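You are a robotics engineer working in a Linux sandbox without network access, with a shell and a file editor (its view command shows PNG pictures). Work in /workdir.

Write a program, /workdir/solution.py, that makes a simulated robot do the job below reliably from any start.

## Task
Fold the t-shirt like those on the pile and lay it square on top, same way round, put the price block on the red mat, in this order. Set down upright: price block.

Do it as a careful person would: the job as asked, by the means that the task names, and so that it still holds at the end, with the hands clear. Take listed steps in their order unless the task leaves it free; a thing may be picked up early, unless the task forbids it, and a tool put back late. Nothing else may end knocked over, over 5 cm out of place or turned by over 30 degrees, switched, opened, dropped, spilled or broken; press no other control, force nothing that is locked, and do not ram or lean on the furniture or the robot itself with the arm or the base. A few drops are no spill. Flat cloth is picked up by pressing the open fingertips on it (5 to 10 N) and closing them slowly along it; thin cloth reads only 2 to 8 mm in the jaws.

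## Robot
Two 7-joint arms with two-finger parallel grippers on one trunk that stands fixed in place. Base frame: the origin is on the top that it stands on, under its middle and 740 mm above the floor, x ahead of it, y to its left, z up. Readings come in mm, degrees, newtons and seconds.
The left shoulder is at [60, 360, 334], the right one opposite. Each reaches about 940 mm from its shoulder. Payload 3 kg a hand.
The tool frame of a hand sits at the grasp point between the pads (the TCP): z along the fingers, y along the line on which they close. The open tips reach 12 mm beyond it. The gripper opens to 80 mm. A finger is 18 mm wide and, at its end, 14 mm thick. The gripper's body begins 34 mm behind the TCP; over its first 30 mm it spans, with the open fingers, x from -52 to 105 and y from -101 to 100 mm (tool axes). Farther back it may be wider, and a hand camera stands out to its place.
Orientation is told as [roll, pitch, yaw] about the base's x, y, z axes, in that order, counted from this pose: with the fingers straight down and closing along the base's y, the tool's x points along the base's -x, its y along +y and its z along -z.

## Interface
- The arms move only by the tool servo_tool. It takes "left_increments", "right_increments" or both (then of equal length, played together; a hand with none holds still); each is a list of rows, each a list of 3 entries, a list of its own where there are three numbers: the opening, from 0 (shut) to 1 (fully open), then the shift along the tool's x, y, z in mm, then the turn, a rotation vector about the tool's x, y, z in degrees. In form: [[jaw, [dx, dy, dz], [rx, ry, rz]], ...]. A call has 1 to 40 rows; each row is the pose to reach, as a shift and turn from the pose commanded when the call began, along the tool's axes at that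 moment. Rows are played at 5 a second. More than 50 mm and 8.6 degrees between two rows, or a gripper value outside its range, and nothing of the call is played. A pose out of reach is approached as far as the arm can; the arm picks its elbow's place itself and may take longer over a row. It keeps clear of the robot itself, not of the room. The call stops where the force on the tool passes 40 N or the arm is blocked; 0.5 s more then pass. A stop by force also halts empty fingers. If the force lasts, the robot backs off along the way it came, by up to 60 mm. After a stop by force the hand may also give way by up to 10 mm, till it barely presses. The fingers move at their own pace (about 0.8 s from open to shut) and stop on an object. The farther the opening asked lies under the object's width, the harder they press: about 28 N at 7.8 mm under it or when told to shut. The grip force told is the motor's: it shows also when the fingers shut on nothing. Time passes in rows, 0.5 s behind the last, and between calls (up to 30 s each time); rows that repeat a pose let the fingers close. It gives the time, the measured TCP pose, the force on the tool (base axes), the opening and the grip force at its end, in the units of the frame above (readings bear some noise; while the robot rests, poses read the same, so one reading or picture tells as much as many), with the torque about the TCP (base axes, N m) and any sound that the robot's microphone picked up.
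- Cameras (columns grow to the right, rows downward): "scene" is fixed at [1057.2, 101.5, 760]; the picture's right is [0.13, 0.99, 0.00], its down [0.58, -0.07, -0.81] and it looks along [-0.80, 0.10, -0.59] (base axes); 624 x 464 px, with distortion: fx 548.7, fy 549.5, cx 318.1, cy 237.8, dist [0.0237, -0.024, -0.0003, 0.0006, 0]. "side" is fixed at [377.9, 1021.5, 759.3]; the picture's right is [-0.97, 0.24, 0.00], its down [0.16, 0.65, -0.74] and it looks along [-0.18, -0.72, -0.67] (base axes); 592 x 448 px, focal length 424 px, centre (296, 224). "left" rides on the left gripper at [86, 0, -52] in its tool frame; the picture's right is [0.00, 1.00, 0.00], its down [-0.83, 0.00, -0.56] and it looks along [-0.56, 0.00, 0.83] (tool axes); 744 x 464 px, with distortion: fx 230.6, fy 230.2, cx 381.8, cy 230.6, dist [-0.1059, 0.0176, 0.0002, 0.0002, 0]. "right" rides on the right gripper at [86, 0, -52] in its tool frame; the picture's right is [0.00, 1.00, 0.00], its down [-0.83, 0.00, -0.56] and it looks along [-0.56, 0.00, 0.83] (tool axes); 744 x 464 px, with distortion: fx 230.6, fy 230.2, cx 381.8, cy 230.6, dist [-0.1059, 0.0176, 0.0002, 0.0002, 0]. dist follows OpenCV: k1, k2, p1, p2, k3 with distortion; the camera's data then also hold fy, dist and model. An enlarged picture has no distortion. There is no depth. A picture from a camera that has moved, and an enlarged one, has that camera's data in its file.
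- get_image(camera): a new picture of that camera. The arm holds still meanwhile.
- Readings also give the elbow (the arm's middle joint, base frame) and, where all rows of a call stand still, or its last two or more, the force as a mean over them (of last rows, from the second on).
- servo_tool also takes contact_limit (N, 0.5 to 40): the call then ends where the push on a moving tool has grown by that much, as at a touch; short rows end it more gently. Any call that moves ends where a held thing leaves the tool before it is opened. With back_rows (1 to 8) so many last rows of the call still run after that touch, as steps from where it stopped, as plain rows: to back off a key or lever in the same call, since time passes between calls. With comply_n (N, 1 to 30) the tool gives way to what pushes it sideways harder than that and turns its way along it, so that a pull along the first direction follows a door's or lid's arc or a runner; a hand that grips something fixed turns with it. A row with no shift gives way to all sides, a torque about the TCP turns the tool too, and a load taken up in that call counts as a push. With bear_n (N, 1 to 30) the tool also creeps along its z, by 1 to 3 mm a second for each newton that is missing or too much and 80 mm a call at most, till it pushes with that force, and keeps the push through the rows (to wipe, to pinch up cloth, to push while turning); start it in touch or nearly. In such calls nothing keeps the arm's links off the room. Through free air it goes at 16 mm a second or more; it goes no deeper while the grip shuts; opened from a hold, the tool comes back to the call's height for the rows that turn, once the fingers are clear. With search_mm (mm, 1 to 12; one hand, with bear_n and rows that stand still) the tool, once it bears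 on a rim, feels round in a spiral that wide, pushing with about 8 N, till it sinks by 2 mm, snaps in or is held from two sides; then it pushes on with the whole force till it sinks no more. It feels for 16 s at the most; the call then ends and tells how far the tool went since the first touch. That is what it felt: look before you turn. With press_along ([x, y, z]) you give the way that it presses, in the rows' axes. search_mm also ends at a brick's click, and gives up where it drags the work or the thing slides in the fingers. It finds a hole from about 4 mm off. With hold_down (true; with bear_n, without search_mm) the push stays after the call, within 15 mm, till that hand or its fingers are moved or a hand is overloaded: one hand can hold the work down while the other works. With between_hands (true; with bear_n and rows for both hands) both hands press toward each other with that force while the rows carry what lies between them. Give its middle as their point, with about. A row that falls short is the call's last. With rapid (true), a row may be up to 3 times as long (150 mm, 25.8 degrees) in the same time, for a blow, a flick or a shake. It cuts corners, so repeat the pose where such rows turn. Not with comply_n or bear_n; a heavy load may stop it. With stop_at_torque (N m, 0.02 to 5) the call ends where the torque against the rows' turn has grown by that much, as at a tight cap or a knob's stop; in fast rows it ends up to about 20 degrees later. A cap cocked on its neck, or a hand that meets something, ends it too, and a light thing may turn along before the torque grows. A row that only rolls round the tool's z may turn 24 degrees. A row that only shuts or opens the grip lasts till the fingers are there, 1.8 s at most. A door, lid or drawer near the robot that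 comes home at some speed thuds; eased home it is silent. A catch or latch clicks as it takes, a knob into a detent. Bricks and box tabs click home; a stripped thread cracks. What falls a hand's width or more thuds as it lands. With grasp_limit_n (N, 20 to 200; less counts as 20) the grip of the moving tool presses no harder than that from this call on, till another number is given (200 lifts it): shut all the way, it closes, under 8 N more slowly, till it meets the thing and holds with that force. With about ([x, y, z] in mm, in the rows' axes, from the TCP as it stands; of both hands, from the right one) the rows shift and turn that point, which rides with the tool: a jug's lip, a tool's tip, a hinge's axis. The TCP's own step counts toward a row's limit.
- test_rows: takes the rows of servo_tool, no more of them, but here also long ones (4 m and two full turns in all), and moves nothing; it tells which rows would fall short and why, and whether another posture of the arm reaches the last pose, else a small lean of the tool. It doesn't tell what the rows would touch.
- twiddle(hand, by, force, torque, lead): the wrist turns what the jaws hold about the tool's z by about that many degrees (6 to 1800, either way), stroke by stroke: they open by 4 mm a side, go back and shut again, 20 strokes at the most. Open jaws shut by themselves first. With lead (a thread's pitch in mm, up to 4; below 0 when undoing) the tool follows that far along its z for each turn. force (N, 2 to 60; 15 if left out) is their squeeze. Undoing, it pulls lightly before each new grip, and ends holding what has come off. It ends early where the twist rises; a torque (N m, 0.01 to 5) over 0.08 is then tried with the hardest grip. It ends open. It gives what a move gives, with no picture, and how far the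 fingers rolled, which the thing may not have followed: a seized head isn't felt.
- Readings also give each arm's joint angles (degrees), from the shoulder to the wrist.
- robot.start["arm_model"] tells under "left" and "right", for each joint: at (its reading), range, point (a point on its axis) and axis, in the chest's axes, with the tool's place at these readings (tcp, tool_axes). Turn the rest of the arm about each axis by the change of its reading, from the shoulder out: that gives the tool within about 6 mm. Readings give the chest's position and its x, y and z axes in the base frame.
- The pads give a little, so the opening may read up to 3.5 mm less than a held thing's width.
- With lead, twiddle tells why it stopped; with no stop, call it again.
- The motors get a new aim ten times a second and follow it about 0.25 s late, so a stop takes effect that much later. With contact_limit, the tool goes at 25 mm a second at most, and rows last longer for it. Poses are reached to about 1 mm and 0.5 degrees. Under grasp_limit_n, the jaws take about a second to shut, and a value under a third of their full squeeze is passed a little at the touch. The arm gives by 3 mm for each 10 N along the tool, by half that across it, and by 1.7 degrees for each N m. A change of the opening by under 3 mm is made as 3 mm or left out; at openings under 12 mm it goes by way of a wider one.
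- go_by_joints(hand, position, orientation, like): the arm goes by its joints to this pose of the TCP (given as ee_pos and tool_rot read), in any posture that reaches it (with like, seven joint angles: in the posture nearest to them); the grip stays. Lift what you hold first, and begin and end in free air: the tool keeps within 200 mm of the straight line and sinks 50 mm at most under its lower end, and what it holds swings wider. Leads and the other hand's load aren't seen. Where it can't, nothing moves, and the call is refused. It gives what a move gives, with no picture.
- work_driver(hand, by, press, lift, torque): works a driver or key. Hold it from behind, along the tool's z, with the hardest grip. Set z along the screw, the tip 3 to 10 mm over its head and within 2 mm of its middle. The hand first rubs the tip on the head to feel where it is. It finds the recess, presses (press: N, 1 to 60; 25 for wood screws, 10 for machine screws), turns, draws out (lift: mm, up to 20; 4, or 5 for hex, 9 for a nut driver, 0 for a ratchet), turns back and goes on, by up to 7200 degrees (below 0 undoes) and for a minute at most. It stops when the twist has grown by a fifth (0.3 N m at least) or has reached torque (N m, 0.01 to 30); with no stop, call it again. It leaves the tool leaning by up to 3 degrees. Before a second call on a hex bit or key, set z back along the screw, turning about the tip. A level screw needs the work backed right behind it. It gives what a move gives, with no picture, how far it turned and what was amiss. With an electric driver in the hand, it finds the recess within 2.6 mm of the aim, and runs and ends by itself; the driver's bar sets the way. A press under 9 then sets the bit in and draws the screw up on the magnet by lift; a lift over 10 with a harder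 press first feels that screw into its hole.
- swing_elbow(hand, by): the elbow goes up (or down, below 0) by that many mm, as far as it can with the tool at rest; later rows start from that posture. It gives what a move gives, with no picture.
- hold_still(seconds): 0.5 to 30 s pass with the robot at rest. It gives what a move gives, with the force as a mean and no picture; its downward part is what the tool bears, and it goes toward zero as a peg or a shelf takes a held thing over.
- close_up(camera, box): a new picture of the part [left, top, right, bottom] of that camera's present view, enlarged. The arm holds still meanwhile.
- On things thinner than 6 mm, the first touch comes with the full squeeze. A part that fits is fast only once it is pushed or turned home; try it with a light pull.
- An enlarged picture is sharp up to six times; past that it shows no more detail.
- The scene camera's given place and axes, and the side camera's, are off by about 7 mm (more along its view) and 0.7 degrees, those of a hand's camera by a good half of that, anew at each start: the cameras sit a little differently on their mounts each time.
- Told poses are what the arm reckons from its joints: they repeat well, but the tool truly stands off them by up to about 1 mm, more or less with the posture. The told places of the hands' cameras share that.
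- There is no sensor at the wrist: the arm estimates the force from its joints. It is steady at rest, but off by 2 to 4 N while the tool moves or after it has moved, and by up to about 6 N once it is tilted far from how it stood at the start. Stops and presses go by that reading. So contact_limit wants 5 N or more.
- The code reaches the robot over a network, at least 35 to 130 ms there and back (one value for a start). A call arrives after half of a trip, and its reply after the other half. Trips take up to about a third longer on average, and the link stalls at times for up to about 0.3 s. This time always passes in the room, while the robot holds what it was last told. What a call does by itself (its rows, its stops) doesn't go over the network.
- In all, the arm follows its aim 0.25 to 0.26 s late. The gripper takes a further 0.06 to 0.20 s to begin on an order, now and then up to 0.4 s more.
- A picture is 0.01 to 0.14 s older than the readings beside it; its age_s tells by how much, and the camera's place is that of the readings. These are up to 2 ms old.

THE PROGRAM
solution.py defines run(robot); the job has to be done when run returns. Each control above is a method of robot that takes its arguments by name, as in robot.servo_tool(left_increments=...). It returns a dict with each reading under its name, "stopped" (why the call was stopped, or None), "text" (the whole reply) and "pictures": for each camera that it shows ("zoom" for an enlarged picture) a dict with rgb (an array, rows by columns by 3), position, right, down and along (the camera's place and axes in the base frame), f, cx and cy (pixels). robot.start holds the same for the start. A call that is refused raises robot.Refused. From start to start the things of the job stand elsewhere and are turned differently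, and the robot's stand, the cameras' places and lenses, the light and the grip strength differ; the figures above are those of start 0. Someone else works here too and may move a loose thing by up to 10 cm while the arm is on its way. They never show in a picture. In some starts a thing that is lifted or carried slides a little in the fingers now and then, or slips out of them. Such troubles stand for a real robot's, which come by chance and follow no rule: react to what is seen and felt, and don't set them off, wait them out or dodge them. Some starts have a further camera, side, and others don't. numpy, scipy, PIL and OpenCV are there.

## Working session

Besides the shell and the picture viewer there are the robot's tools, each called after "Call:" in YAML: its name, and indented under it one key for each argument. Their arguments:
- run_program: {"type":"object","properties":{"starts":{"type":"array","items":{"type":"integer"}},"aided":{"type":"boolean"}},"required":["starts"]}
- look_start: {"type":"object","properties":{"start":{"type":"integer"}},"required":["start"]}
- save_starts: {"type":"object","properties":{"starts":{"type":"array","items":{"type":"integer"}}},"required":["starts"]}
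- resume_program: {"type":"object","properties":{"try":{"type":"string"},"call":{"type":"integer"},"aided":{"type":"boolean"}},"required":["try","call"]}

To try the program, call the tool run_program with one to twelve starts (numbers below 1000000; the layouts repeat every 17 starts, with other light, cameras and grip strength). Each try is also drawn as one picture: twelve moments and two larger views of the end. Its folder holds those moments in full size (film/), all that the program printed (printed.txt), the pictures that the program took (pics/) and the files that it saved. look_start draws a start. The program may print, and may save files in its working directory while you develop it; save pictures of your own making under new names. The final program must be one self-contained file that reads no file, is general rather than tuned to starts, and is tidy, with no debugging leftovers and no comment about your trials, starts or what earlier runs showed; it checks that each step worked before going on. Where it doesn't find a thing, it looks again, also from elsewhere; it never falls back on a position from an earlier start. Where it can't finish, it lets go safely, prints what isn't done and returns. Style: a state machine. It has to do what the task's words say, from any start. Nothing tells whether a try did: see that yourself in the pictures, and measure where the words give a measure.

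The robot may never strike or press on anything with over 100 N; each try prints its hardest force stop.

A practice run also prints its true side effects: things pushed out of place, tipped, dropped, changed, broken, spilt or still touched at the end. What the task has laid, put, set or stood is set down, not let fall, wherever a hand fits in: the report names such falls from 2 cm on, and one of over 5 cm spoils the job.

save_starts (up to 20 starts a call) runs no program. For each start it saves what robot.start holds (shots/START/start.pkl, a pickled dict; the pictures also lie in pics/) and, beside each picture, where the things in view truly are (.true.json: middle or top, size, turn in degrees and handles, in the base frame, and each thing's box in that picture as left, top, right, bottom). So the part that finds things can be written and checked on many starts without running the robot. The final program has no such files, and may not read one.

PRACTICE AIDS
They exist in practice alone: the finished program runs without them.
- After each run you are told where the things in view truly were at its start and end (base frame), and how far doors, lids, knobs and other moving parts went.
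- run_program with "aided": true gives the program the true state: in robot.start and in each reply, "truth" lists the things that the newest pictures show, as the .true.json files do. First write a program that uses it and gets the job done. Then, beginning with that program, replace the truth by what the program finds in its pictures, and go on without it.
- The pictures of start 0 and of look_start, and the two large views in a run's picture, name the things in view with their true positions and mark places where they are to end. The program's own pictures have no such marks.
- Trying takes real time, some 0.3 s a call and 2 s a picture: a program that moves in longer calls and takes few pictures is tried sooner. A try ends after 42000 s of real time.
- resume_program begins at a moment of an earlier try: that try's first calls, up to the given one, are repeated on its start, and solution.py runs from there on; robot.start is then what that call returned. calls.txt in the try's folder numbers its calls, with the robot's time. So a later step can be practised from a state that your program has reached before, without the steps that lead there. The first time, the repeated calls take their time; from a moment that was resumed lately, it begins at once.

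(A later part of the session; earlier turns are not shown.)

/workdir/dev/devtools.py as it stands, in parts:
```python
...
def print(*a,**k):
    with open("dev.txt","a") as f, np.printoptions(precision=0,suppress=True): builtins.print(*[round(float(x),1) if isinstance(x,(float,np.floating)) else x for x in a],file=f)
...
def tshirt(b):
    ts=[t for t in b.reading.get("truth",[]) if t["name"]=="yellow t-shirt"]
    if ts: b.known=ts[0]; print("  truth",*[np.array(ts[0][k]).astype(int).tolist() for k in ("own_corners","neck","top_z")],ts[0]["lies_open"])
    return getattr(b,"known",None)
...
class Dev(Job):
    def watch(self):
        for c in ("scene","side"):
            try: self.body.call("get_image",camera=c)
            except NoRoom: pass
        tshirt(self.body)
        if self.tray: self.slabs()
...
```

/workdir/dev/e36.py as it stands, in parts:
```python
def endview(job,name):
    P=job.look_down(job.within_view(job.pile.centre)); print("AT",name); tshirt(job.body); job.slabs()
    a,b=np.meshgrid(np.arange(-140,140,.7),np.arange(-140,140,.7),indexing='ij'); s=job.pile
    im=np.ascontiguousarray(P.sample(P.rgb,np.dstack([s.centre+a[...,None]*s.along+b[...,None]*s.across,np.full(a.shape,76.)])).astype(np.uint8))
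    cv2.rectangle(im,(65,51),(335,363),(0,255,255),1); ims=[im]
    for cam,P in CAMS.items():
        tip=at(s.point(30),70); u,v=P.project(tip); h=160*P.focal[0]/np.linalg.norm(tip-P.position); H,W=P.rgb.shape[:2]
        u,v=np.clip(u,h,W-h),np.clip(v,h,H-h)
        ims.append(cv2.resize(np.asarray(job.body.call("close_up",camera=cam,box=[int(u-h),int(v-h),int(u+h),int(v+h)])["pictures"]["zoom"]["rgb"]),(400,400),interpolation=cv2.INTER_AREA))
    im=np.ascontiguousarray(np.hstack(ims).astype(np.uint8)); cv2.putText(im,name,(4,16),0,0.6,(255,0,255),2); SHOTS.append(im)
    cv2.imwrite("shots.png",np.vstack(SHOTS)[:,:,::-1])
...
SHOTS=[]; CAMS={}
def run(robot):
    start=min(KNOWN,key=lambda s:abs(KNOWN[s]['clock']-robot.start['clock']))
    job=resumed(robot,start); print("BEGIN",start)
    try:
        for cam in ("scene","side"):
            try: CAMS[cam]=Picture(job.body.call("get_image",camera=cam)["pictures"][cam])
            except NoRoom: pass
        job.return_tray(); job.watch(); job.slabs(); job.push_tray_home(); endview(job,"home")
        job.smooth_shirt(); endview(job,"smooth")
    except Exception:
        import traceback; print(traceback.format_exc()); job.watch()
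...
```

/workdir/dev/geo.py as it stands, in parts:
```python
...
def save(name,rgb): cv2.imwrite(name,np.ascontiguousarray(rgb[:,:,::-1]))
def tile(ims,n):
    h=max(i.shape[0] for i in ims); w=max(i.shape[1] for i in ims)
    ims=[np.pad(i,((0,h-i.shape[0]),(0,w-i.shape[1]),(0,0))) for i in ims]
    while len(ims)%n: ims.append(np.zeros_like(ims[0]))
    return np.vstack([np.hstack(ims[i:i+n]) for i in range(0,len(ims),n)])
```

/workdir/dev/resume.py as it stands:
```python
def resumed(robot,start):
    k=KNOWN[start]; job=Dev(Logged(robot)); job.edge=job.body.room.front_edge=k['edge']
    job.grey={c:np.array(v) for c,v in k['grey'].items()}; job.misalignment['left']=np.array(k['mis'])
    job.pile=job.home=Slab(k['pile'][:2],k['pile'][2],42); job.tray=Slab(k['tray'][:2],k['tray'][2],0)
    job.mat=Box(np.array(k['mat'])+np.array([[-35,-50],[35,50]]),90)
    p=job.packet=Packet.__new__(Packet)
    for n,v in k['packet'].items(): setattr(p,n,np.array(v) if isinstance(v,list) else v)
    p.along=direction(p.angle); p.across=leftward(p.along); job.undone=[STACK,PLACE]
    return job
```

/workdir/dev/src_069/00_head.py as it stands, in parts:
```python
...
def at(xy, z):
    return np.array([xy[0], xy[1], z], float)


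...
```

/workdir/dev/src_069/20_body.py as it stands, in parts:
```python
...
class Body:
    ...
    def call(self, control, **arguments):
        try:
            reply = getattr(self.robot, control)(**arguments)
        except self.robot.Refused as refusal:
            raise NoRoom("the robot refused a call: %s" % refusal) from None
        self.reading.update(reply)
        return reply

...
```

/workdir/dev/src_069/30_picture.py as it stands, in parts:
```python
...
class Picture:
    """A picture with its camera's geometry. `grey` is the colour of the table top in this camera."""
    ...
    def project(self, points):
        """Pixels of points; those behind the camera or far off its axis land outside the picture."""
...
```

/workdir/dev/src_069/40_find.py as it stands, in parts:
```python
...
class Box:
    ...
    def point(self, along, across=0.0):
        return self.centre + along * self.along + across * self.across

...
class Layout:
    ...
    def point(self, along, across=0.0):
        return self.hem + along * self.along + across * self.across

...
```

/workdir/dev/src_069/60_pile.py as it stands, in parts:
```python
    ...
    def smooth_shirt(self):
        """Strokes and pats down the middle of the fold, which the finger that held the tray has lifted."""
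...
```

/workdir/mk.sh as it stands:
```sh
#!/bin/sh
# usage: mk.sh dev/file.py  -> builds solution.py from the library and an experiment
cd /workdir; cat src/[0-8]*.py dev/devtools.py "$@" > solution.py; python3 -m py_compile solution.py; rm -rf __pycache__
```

```bash
cd /workdir/dev && python3 stages2.py 199 200 201 202 203 204 205 206 207 208 209 210 2>&1 | tail -20; python3 known3.py 069 204 202 > known069.py; head -c 900 known069.py; cd ..; ./mk.sh dev/known069.py dev/resume.py dev/e36.py
```

```text
199 packet 207 x 166 full 0.93 sunfold  97 | loaded -109..122 mid 120 w 185 sun  24  -7 | end -116..118 mid 118 w 185 sun  16 -11
200 packet 224 x 172 full 0.92 sunfold 101 | loaded -110..124 mid 120 w 189 sun  18  -3 | end -109..122 mid 122 w 191 sun  21  -1
201 packet 224 x 178 full 0.91 sunfold 108 | loaded -104..123 mid 123 w 183 sun  14   6 | end -115..114 mid 114 w 186 sun   4   3
202 packet 226 x 168 full 0.90 sunfold 111 | loaded -112..128 mid 120 w 184 sun   6   3 | end -105..127 mid 127 w 183 sun  19   3
203 packet 221 x 164 full 0.78 sunfold 108 | loaded -120..123 mid 117 w 182 sun   9   4 | end -126..118 mid 115 w 184 sun   3   2
204 packet 213 x 166 full 0.81 sunfold 104 | loaded -109..125 mid 123 w 186 sun  17  15 | end -105..132 mid 132 w 184 sun  35  17
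205 packet 208 x 166 full 0.93 sunfold  97 | loaded -111..121 mid 119 w 182 sun  20  -4 | end -113..120 mid 117 w 187 sun  14  -8
206 packet 215 x 172 full 0.91 sunfold 108 | loaded -108..121 mid 118 w 187 sun  11   3 | end -110..120 mid 118 w 187 sun   8   3
207 packet 223 x 164 full 0.92 sunfold 101 | loaded -111..122 mid 117 w 182 sun  16   1 | end -111..120 mid 120 w 184 sun  15   1
208 packet 214 x 175 full 0.93 sunfold 116 | loaded -121..120 mid 120 w 189 sun   1   2 | end -126..112 mid 110 w 191 sun  -7  -2
209 packet 220 x 169 full 0.83 sunfold  99 | loaded -110..121 mid 119 w 187 sun  22 -10 | end -111..119 mid 119 w 191 sun  19 -12
210 packet 222 x 162 full 0.88 sunfold 100 | loaded -108..120 mid 115 w 182 sun  14   3 | end -113..114 mid 114 w 180 sun   4   4
# 204 call 152 [[93.8, 567.5, 13.0], [97.8, 568.6, 12.6], [94.0, 567.7, 12.9], [94.1, 567.3, 13.1], [138.5, 558.4, 15.9], [138.6, 558.4, 15.8]] tray [374.2, 234.5, -0.2] offset [12.8, 2.4] F 104.4 len 212.9
# 202 call 135 [[146.6, 569.4, -28.7], [149.3, 571.9, -28.9], [146.9, 569.3, -28.9], [184.5, 547.0, -29.4], [184.5, 547.1, -29.5]] tray [376.5, 243.1, -0.1] offset [9.1, 3.1] F 110.7 len 226.0
KNOWN = {204: {'grey': {'left': [141.9, 147.9, 144.2], 'right': [134.9, 144.4, 138.5]}, 'mis': [-4.2, -2.9], 'mat': [346.4, 513.4], 'edge': 432, 'pile': [94.0, 567.7, 12.9], 'tray': [374.2, 234.5, -0.2], 'packet': {'centre': [339.6, -3.6], 'angle': 3.0, 'length': 212.9, 'width': 165.6, 'sides': [-77.1, 75.9], 'sun': [2.1, 11.8], 'sun_to_fold': 104.4}, 'call': 152, 'clock': 372.5}, 202: {'grey': {'left': [122.7, 127.5, 124.6], 'right': [101.6, 109.3, 107.0]}, 'mis': [1.5, -2.4], 'mat': [348.3, 56
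```

View /tmp/s.png

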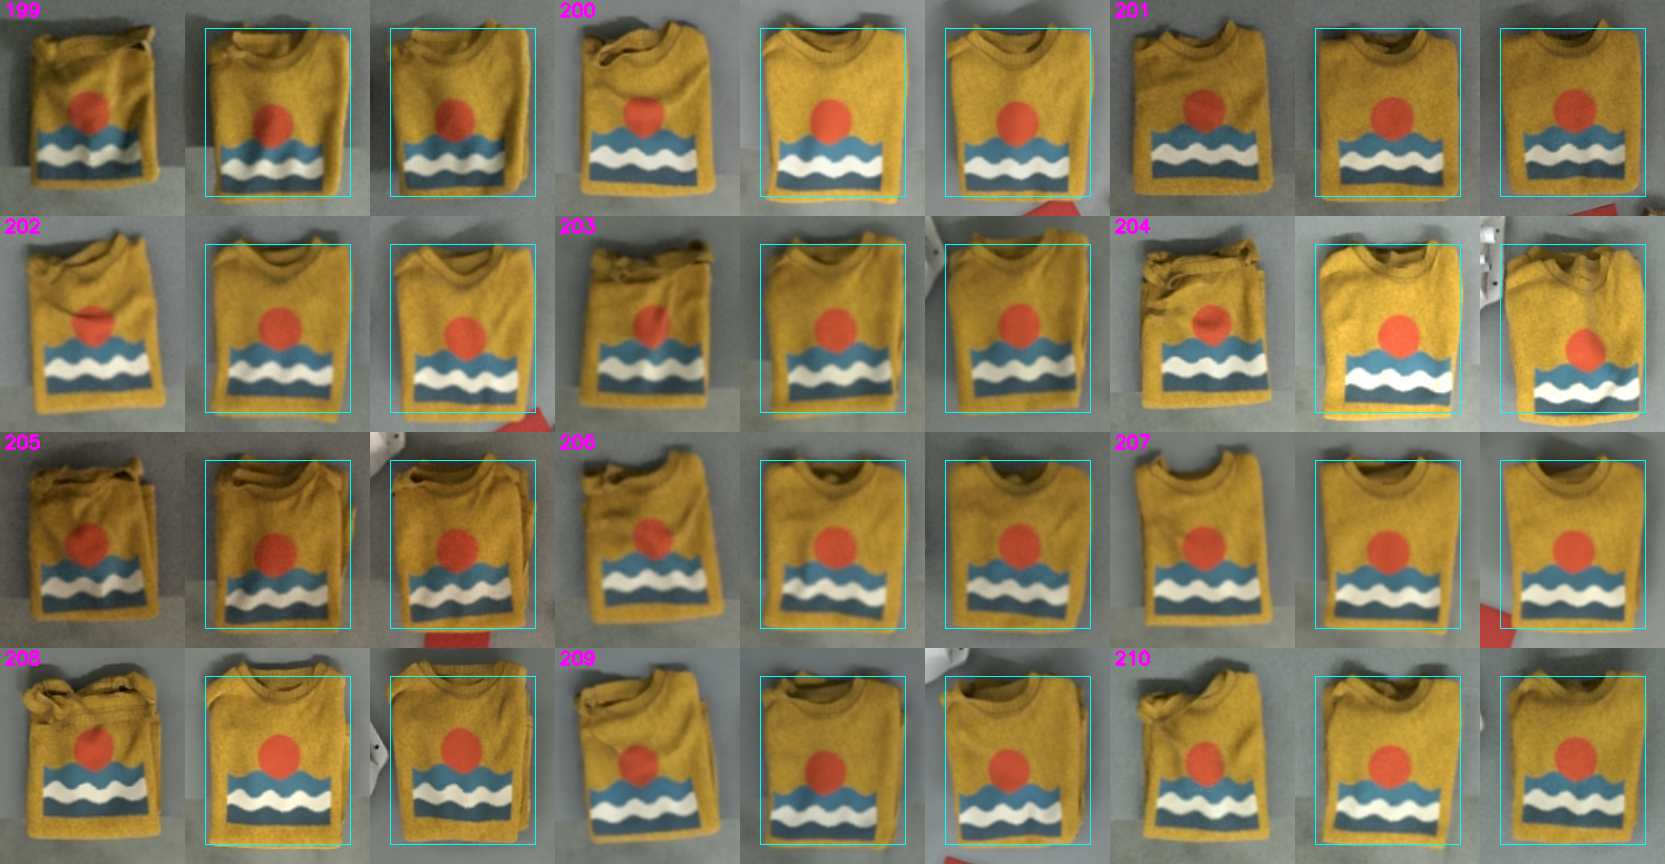

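Call:
resume_program:
  try: "069_start204"
  call: 152
  aided: true

```text
start 204: the program ran to its end; ended at 425 s after 24 calls; force stops 0; side effects: none; picture: runs/070_start204/film.png
truly, at the start (base frame, mm): yellow t-shirt middle [233.0, -87.0, 26.0], its own corners (two of the hem, then the upper outer ends) [[215.0, -82.0, 1.0], [254.0, -136.0, 1.0], [279.0, -170.0, 5.0], [161.0, -20.0, 1.0]], the middle of its top edge [244.0, -201.0, 1.0], 24% lying open; price block middle [302.0, 684.0, 18.0], turned -17.0 degrees; red mat top [347.0, 515.0, 3.0], turned 90.0 degrees
truly, at the end (base frame, mm): yellow t-shirt middle [107.0, 573.0, 76.0], its own corners (two of the hem, then the upper outer ends) [[72.0, 534.0, 77.0], [17.0, 606.0, 67.0], [38.0, 562.0, 66.0], [74.0, 515.0, 71.0]], the middle of its top edge [0.0, 558.0, 65.0], 27% lying open; price block middle [379.0, 746.0, 18.0], turned -18.0 degrees; red mat top [347.0, 515.0, 3.0], turned 90.0 degrees; folded yellow t-shirt middle [90.0, 571.0, 52.0], turned 103.0 degrees; folded yellow t-shirt middle [84.0, 571.0, 31.0], turned 104.0 degrees; folded yellow t-shirt middle [81.0, 563.0, 10.0], turned 101.0 degrees
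```

```bash
cd /workdir; cat runs/070_start204/dev.txt | cut -c1-220
```

```text
BEGIN 204
PLAN ferry 25 {'l': 0}
  #3 go_by t=376 (+3.1, real 2) L [532, 234, 98] [-45, 0, -90] F[-1, 0, 2] gap 79.8/0.1 
  #4 servo t=382 (+6.6, real 80) L [454, 233, 24] [-86, 0, -90] F[-2, -1, 2] gap 30.2/0.2 
  #5 servo t=384 (+1.4, real 30) L [454, 234, 24] [-86, 0, -90] F[-2, 1, 3] gap 13.4/44.1 
  #6 servo t=387 (+3.2, real 59) L [454, 234, 169] [-86, 0, -90] F[-2, 0, 2] gap 13.4/43.8 
  #7 servo t=393 (+5.8, real 112) L [209, 594, 167] [-86, 0, -77] F[-2, -1, 3] gap 13.4/43.6 
  #8 servo t=395 (+2.3, real 36) L [200, 591, 105] [-74, 0, -77] F[-3, -1, 5] gap 12.9/45.4 
  #9 servo t=402 (+7.2, real 101) L [269, 608, 169] [-48, 0, -77] F[0, -1, 3] gap 65.5/0.1 
  truth [[99, 541, 77], [45, 614, 67], [66, 570, 66], [101, 522, 71]] [23, 565, 68] 101 0.3
  T [117, 577, 52] y102.0 t0| [86, 571, 31] y104.0 t0| [81, 563, 10] y101.0 t0|
PLAN push_tray_home 35 {'l': 0}
  #12 go_by t=405 (+3.3, real 2) L [312, 618, 132] [0, 30, 13] F[-2, 0, 2] gap 65.5/0.0 
  #13 servo t=411 (+6.0, real 30) L [254, 605, 152] [0, 30, 13] F[-2, -1, 2] gap 79.5/0.1 
  #14 go_by t=413 (+1.9, real 1) L [212, 567, 399] [0, 34, 0] F[0, 0, 2] gap 79.5/0.0 
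AT home
  truth [[72, 534, 77], [16, 606, 67], [38, 562, 66], [74, 515, 71]] [-5, 557, 68] 102 0.3
  T [90, 571, 52] y103.0 t0| [84, 571, 31] y104.0 t0| [81, 563, 10] y101.0 t0|
PLAN smooth_shirt 28 {'l': 5}
  #18 go_by t=416 (+3.0, real 2) L [239, 601, 161] [0, 45, 13] F[0, -1, 4] gap 79.5/0.1 
  #19 servo t=422 (+5.2, real 34) L [204, 593, 162] [0, 45, 13] F[-1, 0, 3] gap 19.9/0.1 
  #20 go_by t=423 (+1.9, real 1) L [212, 568, 398] [0, 34, 0] F[0, 0, 2] gap 19.9/0.0 
  #21 servo t=425 (+1.6, real 1) L [212, 568, 398] [0, 34, 0] F[0, 0, 2] gap 80.1/0.1 
AT smooth
  truth [[72, 534, 77], [17, 606, 67], [38, 562, 66], [74, 515, 71]] [0, 558, 65] 101 0.3
  T [90, 571, 52] y103.0 t0| [84, 571, 31] y104.0 t0| [81, 563, 10] y101.0 t0|
```

View /workdir/runs/070_start204/shots.png

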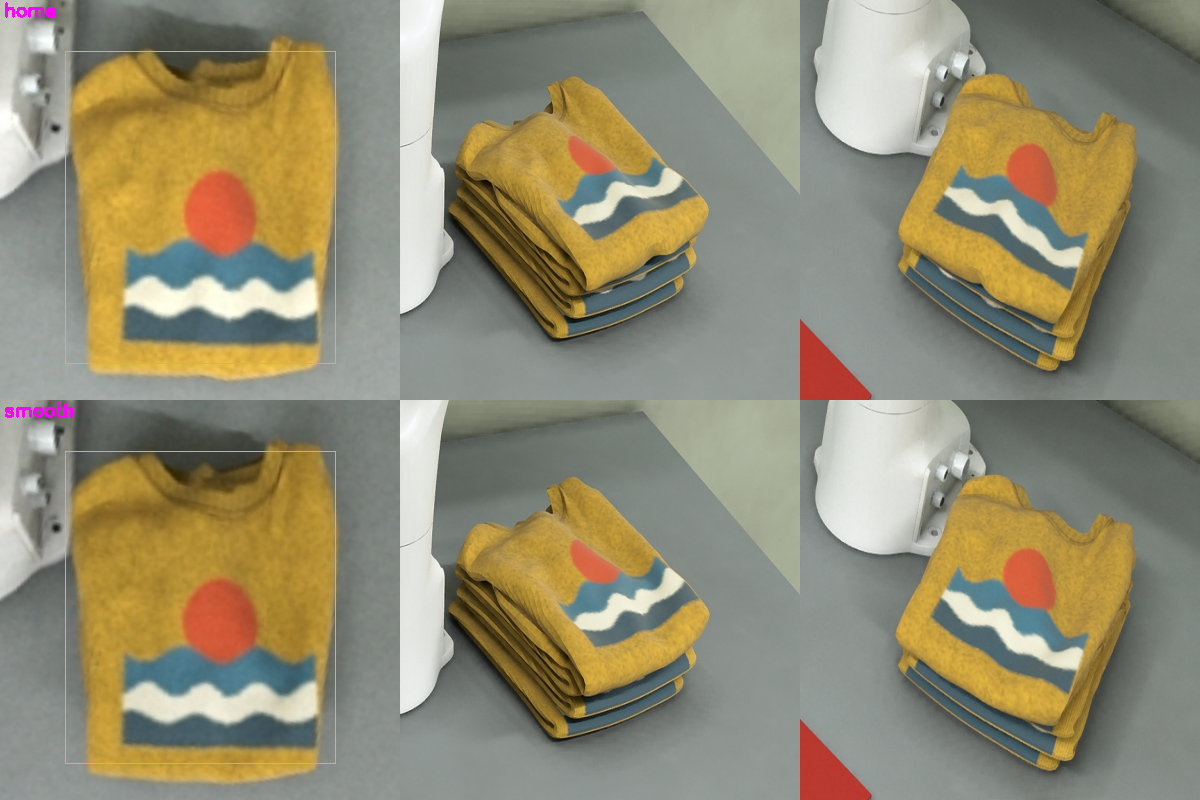

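```bash
cd /workdir/dev && python3 stages2.py $(seq 175 198) 2>&1 | tail -26
```

```text
175 packet 212 x 170 full 0.92 sunfold  95 | loaded -111..121 mid 118 w 192 sun  20  -1 | end -119..114 mid 102 w 193 sun  12  -2
176 packet 224 x 172 full 0.92 sunfold  99 | loaded -106..124 mid 123 w 183 sun  21  -6 | end -124..111 mid 109 w 184 sun   1  -4
177 packet 225 x 180 full 0.78 sunfold  83 | loaded -109..123 mid 118 w 186 sun  37   1 | end -104..122 mid 111 w 184 sun  29   1
178 packet 202 x 180 full 0.95 sunfold 103 | loaded -113..122 mid 119 w 193 sun  12   5 | end -119..121 mid 121 w 194 sun   6   3
179 packet 208 x 170 full 0.93 sunfold  96 | loaded -110..123 mid 120 w 189 sun  26   4 | end -121..119 mid 114 w 196 sun  13   8
180 KeyError('packet')
181 packet 221 x 172 full 0.92 sunfold 103 | loaded -109..126 mid 118 w 191 sun  18  10 | end -116..116 mid 102 w 185 sun   6   9
182 packet 216 x 168 full 0.90 sunfold  85 | loaded -109..122 mid 112 w 192 sun  32   0 | end -105..118 mid 106 w 194 sun  25  -4
183 packet 213 x 164 full 0.93 sunfold  82 | loaded -109..124 mid 114 w 184 sun  36   4 | end -107..120 mid 116 w 185 sun  29   2
184 packet 227 x 171 full 0.92 sunfold 102 | loaded -111..121 mid 120 w 180 sun  16  -0 | end -125..109 mid 106 w 182 sun   1  -1
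185 packet 218 x 178 full 0.92 sunfold  96 | loaded -112..120 mid 117 w 194 sun  20   6 | end -104..123 mid 109 w 189 sun  17   1
186 packet 235 x 182 full 0.87 sunfold 116 | loaded -122..125 mid 118 w 204 sun   3  -1 | end -126..117 mid 102 w 193 sun  -3  -1
187 packet 225 x 173 full 0.91 sunfold 100 | loaded -115..119 mid 116 w 193 sun  13  -8 | end -123..113 mid 101 w 196 sun  -1  -6
188 KeyError('packet')
189 packet 219 x 179 full 0.91 sunfold  98 | loaded -104..121 mid 121 w 194 sun  22  -1 | end -116..109 mid 105 w 192 sun   3  -1
190 packet 207 x 175 full 0.94 sunfold 123 | loaded -126..125 mid 124 w 186 sun  -6   1 | end -135..113 mid 112 w 186 sun -19   7
191 packet 210 x 173 full 0.93 sunfold  96 | loaded -109..125 mid 119 w 193 sun  23   4 | end -105..118 mid 114 w 192 sun  13  -1
192 packet 219 x 200 full 0.90 sunfold 102 | loaded -114..122 mid 118 w 220 sun   8   5 | end -126..110 mid 101 w 216 sun  -5   4
193 packet 234 x 178 full 0.90 sunfold 109 | loaded -120..122 mid 122 w 188 sun   4  -0 | end -129..115 mid 115 w 188 sun  -8  -2
194 packet 243 x 185 full 0.86 sunfold 118 | loaded -123..126 mid 118 w 201 sun   2  -3 | end -126..122 mid 114 w 196 sun  -1  -7
195 packet 215 x 187 full 0.91 sunfold  88 | loaded -106..126 mid 117 w 216 sun  36   2 | end -105..118 mid 110 w 216 sun  26  -0
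196 packet 230 x 168 full 0.90 sunfold 101 | loaded -109..121 mid 117 w 190 sun  16   6 | end -125..112 mid 108 w 200 sun   5   9
197 packet 226 x 190 full 0.90 sunfold 106 | loaded -109..122 mid 119 w 206 sun  10  11 | end -116..114 mid  96 w 204 sun  -1  12
198 packet 225 x 171 full 0.90 sunfold  98 | loaded -113..118 mid 116 w 179 sun  16  -5 | end -112..119 mid 115 w 180 sun  14  -6
```

View /tmp/s.png

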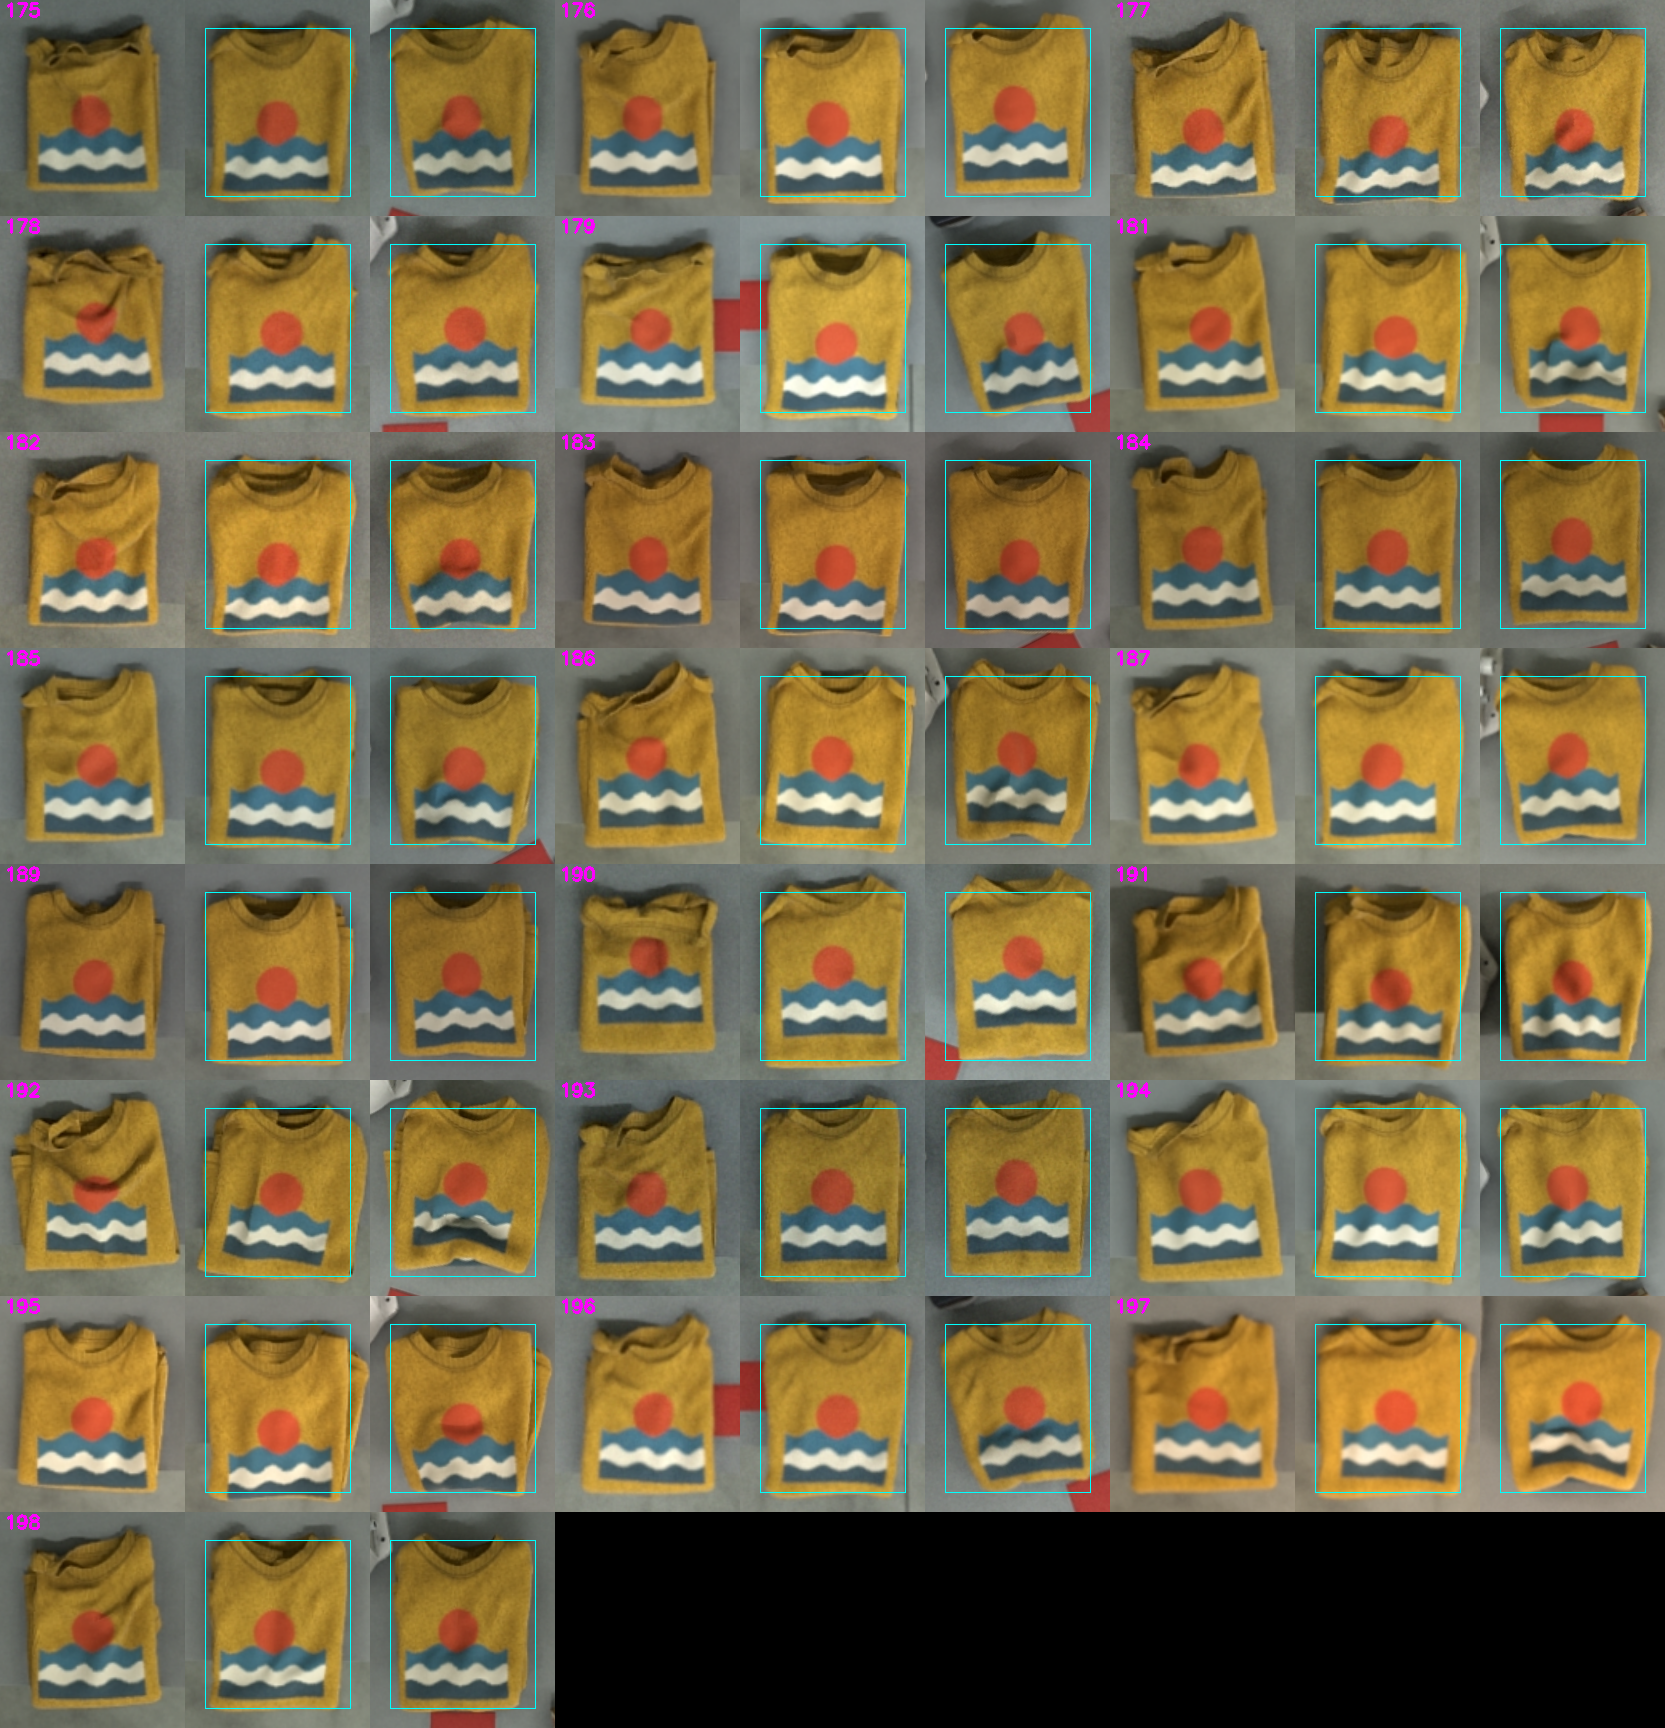

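```bash
cd /workdir && cat > dev/e37.py <<'E'
def sideview(job,name):
    s=job.pile; ims=[np.zeros((400,400,3),np.uint8)]
    for cam,P in CAMS.items():
        tip=at(s.point(30),70); u,v=P.project(tip); h=160*P.focal[0]/np.linalg.norm(tip-P.position); H,W=P.rgb.shape[:2]
        u,v=np.clip(u,h,W-h),np.clip(v,h,H-h)
        ims.append(cv2.resize(np.asarray(job.body.call("close_up",camera=cam,box=[int(u-h),int(v-h),int(u+h),int(v+h)])["pictures"]["zoom"]["rgb"]),(400,400),interpolation=cv2.INTER_AREA))
    print("AT",name); tshirt(job.body)
    im=np.ascontiguousarray(np.hstack(ims).astype(np.uint8)); cv2.putText(im,name,(4,16),0,0.6,(255,0,255),2); SHOTS.append(im)
    cv2.imwrite("shots.png",np.vstack(SHOTS)[:,:,::-1])
def run(robot):
    start=min(KNOWN,key=lambda s:abs(KNOWN[s]['clock']+36-robot.start['clock']))
    job=resumed(robot,start); print("BEGIN",start); job.tray=None
    try:
        for cam in ("scene","side"):
            try: CAMS[cam]=Picture(job.body.call("get_image",camera=cam)["pictures"][cam])
            except NoRoom: pass
        sideview(job,"home"); job.smooth_shirt(); endview(job,"smooth")
    except Exception:
        import traceback; print(traceback.format_exc()); job.watch()
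E
./mk.sh dev/known069.py dev/resume.py dev/e36.py dev/e37.py; sed -n 134,150p runs/069_start202/calls.txt | tr '\n' '|'
```

```text
134 326.5 s servo_tool|135 326.6 s get_image|136 329.4 s go_by_joints|137 336.1 s servo_tool|138 337.5 s servo_tool|139 340.7 s servo_tool|140 345.4 s servo_tool|141 347.7 s servo_tool|142 353.5 s servo_tool|143 354.8 s go_by_joints|144 357.5 s go_by_joints|145 362.8 s servo_tool|146 366.2 s go_by_joints|147 371.4 s servo_tool|148 373.3 s go_by_joints|149 374.9 s servo_tool|150 375.0 s get_image|
```

Call:
resume_program:
  try: "069_start204"
  call: 161
  aided: true

```text
start 204: the program ran to its end; ended at 421 s after 11 calls; force stops 0; side effects: none; picture: runs/071_start204/film.png
truly, at the start (base frame, mm): yellow t-shirt middle [233.0, -87.0, 26.0], its own corners (two of the hem, then the upper outer ends) [[215.0, -82.0, 1.0], [254.0, -136.0, 1.0], [279.0, -170.0, 5.0], [161.0, -20.0, 1.0]], the middle of its top edge [244.0, -201.0, 1.0], 24% lying open; price block middle [302.0, 684.0, 18.0], turned -17.0 degrees; red mat top [347.0, 515.0, 3.0], turned 90.0 degrees
truly, at the end (base frame, mm): yellow t-shirt middle [119.0, 578.0, 77.0], its own corners (two of the hem, then the upper outer ends) [[85.0, 538.0, 79.0], [26.0, 610.0, 70.0], [45.0, 563.0, 75.0], [84.0, 518.0, 74.0]], the middle of its top edge [12.0, 563.0, 90.0], 25% lying open; price block middle [379.0, 746.0, 18.0], turned -18.0 degrees; red mat top [347.0, 515.0, 3.0], turned 90.0 degrees; folded yellow t-shirt middle [91.0, 572.0, 52.0], turned 104.0 degrees; folded yellow t-shirt middle [85.0, 571.0, 31.0], turned 104.0 degrees; folded yellow t-shirt middle [81.0, 563.0, 10.0], turned 101.0 degrees
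```

```bash
cd /workdir; cat runs/071_start204/dev.txt | cut -c1-220
```

```text
BEGIN 204
AT home
  truth [[74, 535, 77], [17, 606, 67], [39, 562, 66], [76, 516, 71]] [-5, 556, 68] 127 0.2
PLAN smooth_shirt 28 {'l': 5}
  #5 go_by t=411 (+2.2, real 1) L [238, 600, 162] [0, 45, 13] F[0, 1, 3] gap 80.1/0.1 
  #6 servo t=417 (+5.8, real 52) L [204, 593, 162] [0, 45, 13] F[0, -1, 2] gap 20.2/0.0 
  #7 go_by t=419 (+1.9, real 1) L [212, 567, 400] [0, 34, 0] F[0, 0, 2] gap 20.2/0.1 
  #8 servo t=421 (+1.6, real 1) L [212, 567, 400] [0, 34, 0] F[0, 0, 2] gap 80.1/0.0 
AT smooth
  truth [[85, 538, 79], [26, 610, 70], [45, 563, 75], [84, 518, 74]] [12, 563, 90] 107 0.2
  T [91, 572, 52] y104.0 t0| [85, 571, 31] y104.0 t0| [81, 563, 10] y101.0 t0|
```

View /workdir/runs/071_start204/shots.png

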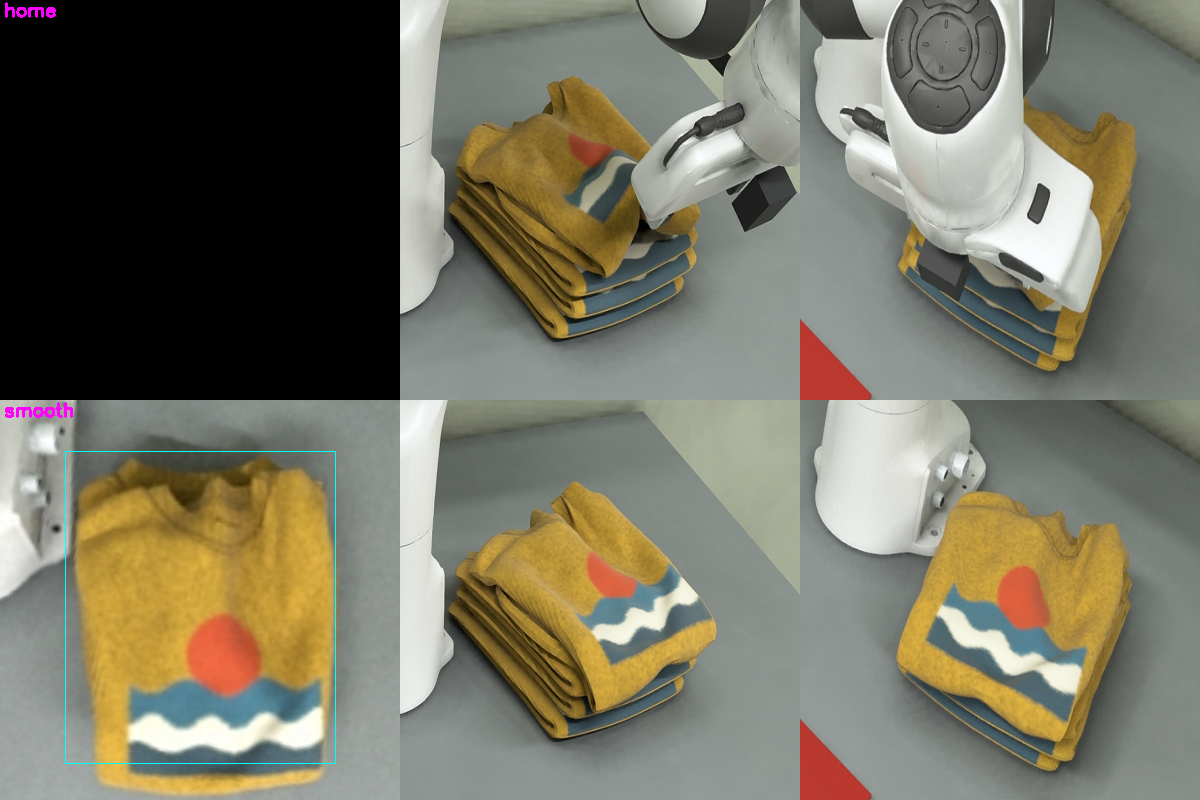

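```bash
cd /workdir && for r in runs/06[2-8]_*; do echo == $r; grep -A1 "^AT" $r/dev.txt | grep -v "^--" | cut -c1-150; grep -E "^STROKES|^PATS" $r/solution.py; grep -n "def run(robot)" -A14 $r/solution.py | tail -7 | head -5 | cut -c1-170; done; cd dev; python3 - <<'E'
from geo import *
import glob
ims=[]
for f in sorted(glob.glob('/workdir/runs/06[2-8]_*/shots.png')):
    im=cv2.cvtColor(cv2.imread(f),cv2.COLOR_BGR2RGB)
    for k in range(im.shape[0]//400):
        t=cv2.resize(im[400*k:400*k+400,:800],(480,240),interpolation=cv2.INTER_AREA); cv2.putText(t,f.split('/')[-2],(250,16),0,0.6,(255,0,255),2); ims.append(t)
save('/tmp/s.png',tile(ims,4))
E
```

```text
== runs/062_start188
AT scoopA
  truth [[309, 219, 26], [320, 299, 34], [339, 273, 32], [328, 270, 30]] [278, 224, 37] 59 0.3
AT shut
  truth [[305, 219, 29], [315, 299, 37], [334, 273, 37], [324, 270, 33]] [273, 224, 36] 75 0.3
AT down
  truth [[159, 525, 79], [157, 605, 88], [179, 582, 92], [171, 578, 87]] [125, 527, 80] 154 0.3
AT let down
  truth [[168, 526, 68], [168, 607, 75], [189, 583, 73], [180, 578, 71]] [135, 528, 76] 123 0.3
AT away
  truth [[168, 526, 68], [168, 607, 75], [190, 583, 73], [180, 578, 71]] [135, 528, 76] 124 0.3
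2045-        if ferry(job,Slab(job.tray.point(-8),job.tray.angle,0),Slab(job.pile.point(32),job.pile.angle,42),160,depth,take,release):
2046-            job.push_tray_home(); job.shirt_offset(job.pile)
2047-            P=job.picture("left"); a,b=np.meshgrid(np.arange(-140,140,.7),np.arange(-120,120,.7),indexing='ij'); s=job.pile
2048-            im=np.ascontiguousarray(P.sample(P.rgb,np.dstack([s.centre+a[...,None]*s.along+b[...,None]*s.across,np.full(a.shape,76.)])).astype(np.uint8))
2049-            cv2.rectangle(im,(36,51),(306,363),(0,255,255),1); cv2.imwrite("end.png",im[:,:,::-1])
== runs/063_start180
AT scoopA
  truth [[375, 221, 27], [372, 289, 33], [352, 297, 22], [373, 236, 36]] [312, 237, 30] 59 0.3
AT shut
  truth [[371, 221, 30], [367, 289, 36], [349, 297, 23], [367, 236, 38]] [307, 237, 28] 74 0.3
AT down
  truth [[86, 582, 83], [66, 647, 88], [49, 651, 72], [78, 595, 91]] [22, 583, 68] 152 0.3
AT let down
  truth [[96, 584, 68], [76, 649, 74], [57, 653, 63], [89, 597, 77]] [28, 585, 71] 132 0.2
AT away
  truth [[96, 584, 68], [77, 649, 75], [57, 653, 63], [89, 597, 77]] [28, 585, 71] 124 0.3
2045-        if ferry(job,Slab(job.tray.point(-8),job.tray.angle,0),Slab(job.pile.point(32),job.pile.angle,42),160,depth,take,release):
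2046-            job.push_tray_home(); job.shirt_offset(job.pile)
2047-            P=job.picture("left"); a,b=np.meshgrid(np.arange(-140,140,.7),np.arange(-120,120,.7),indexing='ij'); s=job.pile
2048-            im=np.ascontiguousarray(P.sample(P.rgb,np.dstack([s.centre+a[...,None]*s.along+b[...,None]*s.across,np.full(a.shape,76.)])).astype(np.uint8))
2049-            cv2.rectangle(im,(36,51),(306,363),(0,255,255),1); cv2.imwrite("end.png",im[:,:,::-1])
== runs/064_start180
AT home
  truth [[70, 577, 68], [51, 643, 74], [31, 647, 63], [63, 591, 76]] [2, 579, 70] 121 0.3
AT stroke0
  truth [[72, 578, 69], [54, 644, 75], [33, 647, 63], [67, 592, 78]] [11, 580, 70] 99 0.3
AT stroke1
  truth [[72, 578, 69], [56, 644, 76], [34, 648, 64], [69, 592, 78]] [15, 580, 70] 99 0.3
STROKES=[([(15,36),(110,28)],0.25),([(15,28),(110,20)],0.25)]
2038-            except NoRoom: pass
2039-        job.return_tray(); job.push_tray_home(); endview(job,"home")
2040-        for k,(path,jaw) in enumerate(STROKES):
2041-            stroke(job,path,jaw); endview(job,"stroke%d"%k)
2042-    except Exception:
== runs/065_start180
AT home
  truth [[72, 577, 68], [51, 643, 74], [31, 646, 63], [65, 591, 76]] [4, 578, 70] 119 0.3
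AT stroke0
  truth [[72, 578, 68], [53, 643, 75], [32, 646, 63], [66, 591, 77]] [7, 579, 70] 110 0.3
AT stroke1
  truth [[72, 578, 68], [53, 643, 75], [32, 646, 63], [66, 591, 77]] [7, 579, 70] 109 0.3
STROKES=[([(15,36),(110,28)],0.25),([(15,28),(110,20)],0.25)]
STROKES=[([(22,56),(72,22)],0.25),([(22,56),(72,22)],0.25)]
2039-        job.return_tray(); job.push_tray_home(); endview(job,"home")
2040-        for k,(path,jaw) in enumerate(STROKES):
2041-            stroke(job,path,jaw); endview(job,"stroke%d"%k)
2042-    except Exception:
2043-        import traceback; print(traceback.format_exc()); job.watch()
== runs/066_start188
AT home
  truth [[145, 521, 68], [142, 602, 75], [164, 580, 73], [155, 575, 71]] [112, 522, 77] 121 0.3
AT stroke0
  truth [[145, 521, 68], [143, 602, 75], [164, 579, 73], [156, 575, 70]] [114, 524, 79] 108 0.3
AT stroke1
  truth [[145, 521, 68], [143, 602, 75], [164, 579, 73], [156, 575, 70]] [114, 524, 79] 108 0.3
STROKES=[([(15,36),(110,28)],0.25),([(15,28),(110,20)],0.25)]
STROKES=[([(22,56),(72,22)],0.25),([(22,56),(72,22)],0.25)]
2039-        job.return_tray(); job.push_tray_home(); endview(job,"home")
2040-        for k,(path,jaw) in enumerate(STROKES):
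2041-            stroke(job,path,jaw); endview(job,"stroke%d"%k)
2042-    except Exception:
2043-        import traceback; print(traceback.format_exc()); job.watch()
== runs/067_start180
AT home
  truth [[71, 577, 68], [49, 642, 74], [29, 645, 63], [63, 591, 77]] [3, 576, 71] 121 0.3
AT smooth
  truth [[71, 577, 68], [51, 643, 75], [30, 646, 63], [65, 591, 77]] [7, 577, 71] 98 0.3
STROKES=[([(15,36),(110,28)],0.25),([(15,28),(110,20)],0.25)]
2056-            try: CAMS[cam]=Picture(job.body.call("get_image",camera=cam)["pictures"][cam])
2057-            except NoRoom: pass
2058-        job.return_tray(); job.watch(); job.slabs(); job.push_tray_home(); endview(job,"home")
2059-        job.smooth_shirt(); endview(job,"smooth")
2060-    except Exception:
== runs/068_start188
AT home
  truth [[142, 520, 68], [140, 601, 75], [162, 579, 73], [153, 574, 71]] [109, 521, 77] 122 0.3
AT smooth
  truth [[142, 520, 68], [140, 601, 75], [162, 578, 73], [153, 574, 71]] [111, 522, 79] 98 0.3
STROKES=[([(15,36),(110,28)],0.25),([(15,28),(110,20)],0.25)]
2056-            try: CAMS[cam]=Picture(job.body.call("get_image",camera=cam)["pictures"][cam])
2057-            except NoRoom: pass
2058-        job.return_tray(); job.watch(); job.slabs(); job.push_tray_home(); endview(job,"home")
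2059-        job.smooth_shirt(); endview(job,"smooth")
2060-    except Exception:
```

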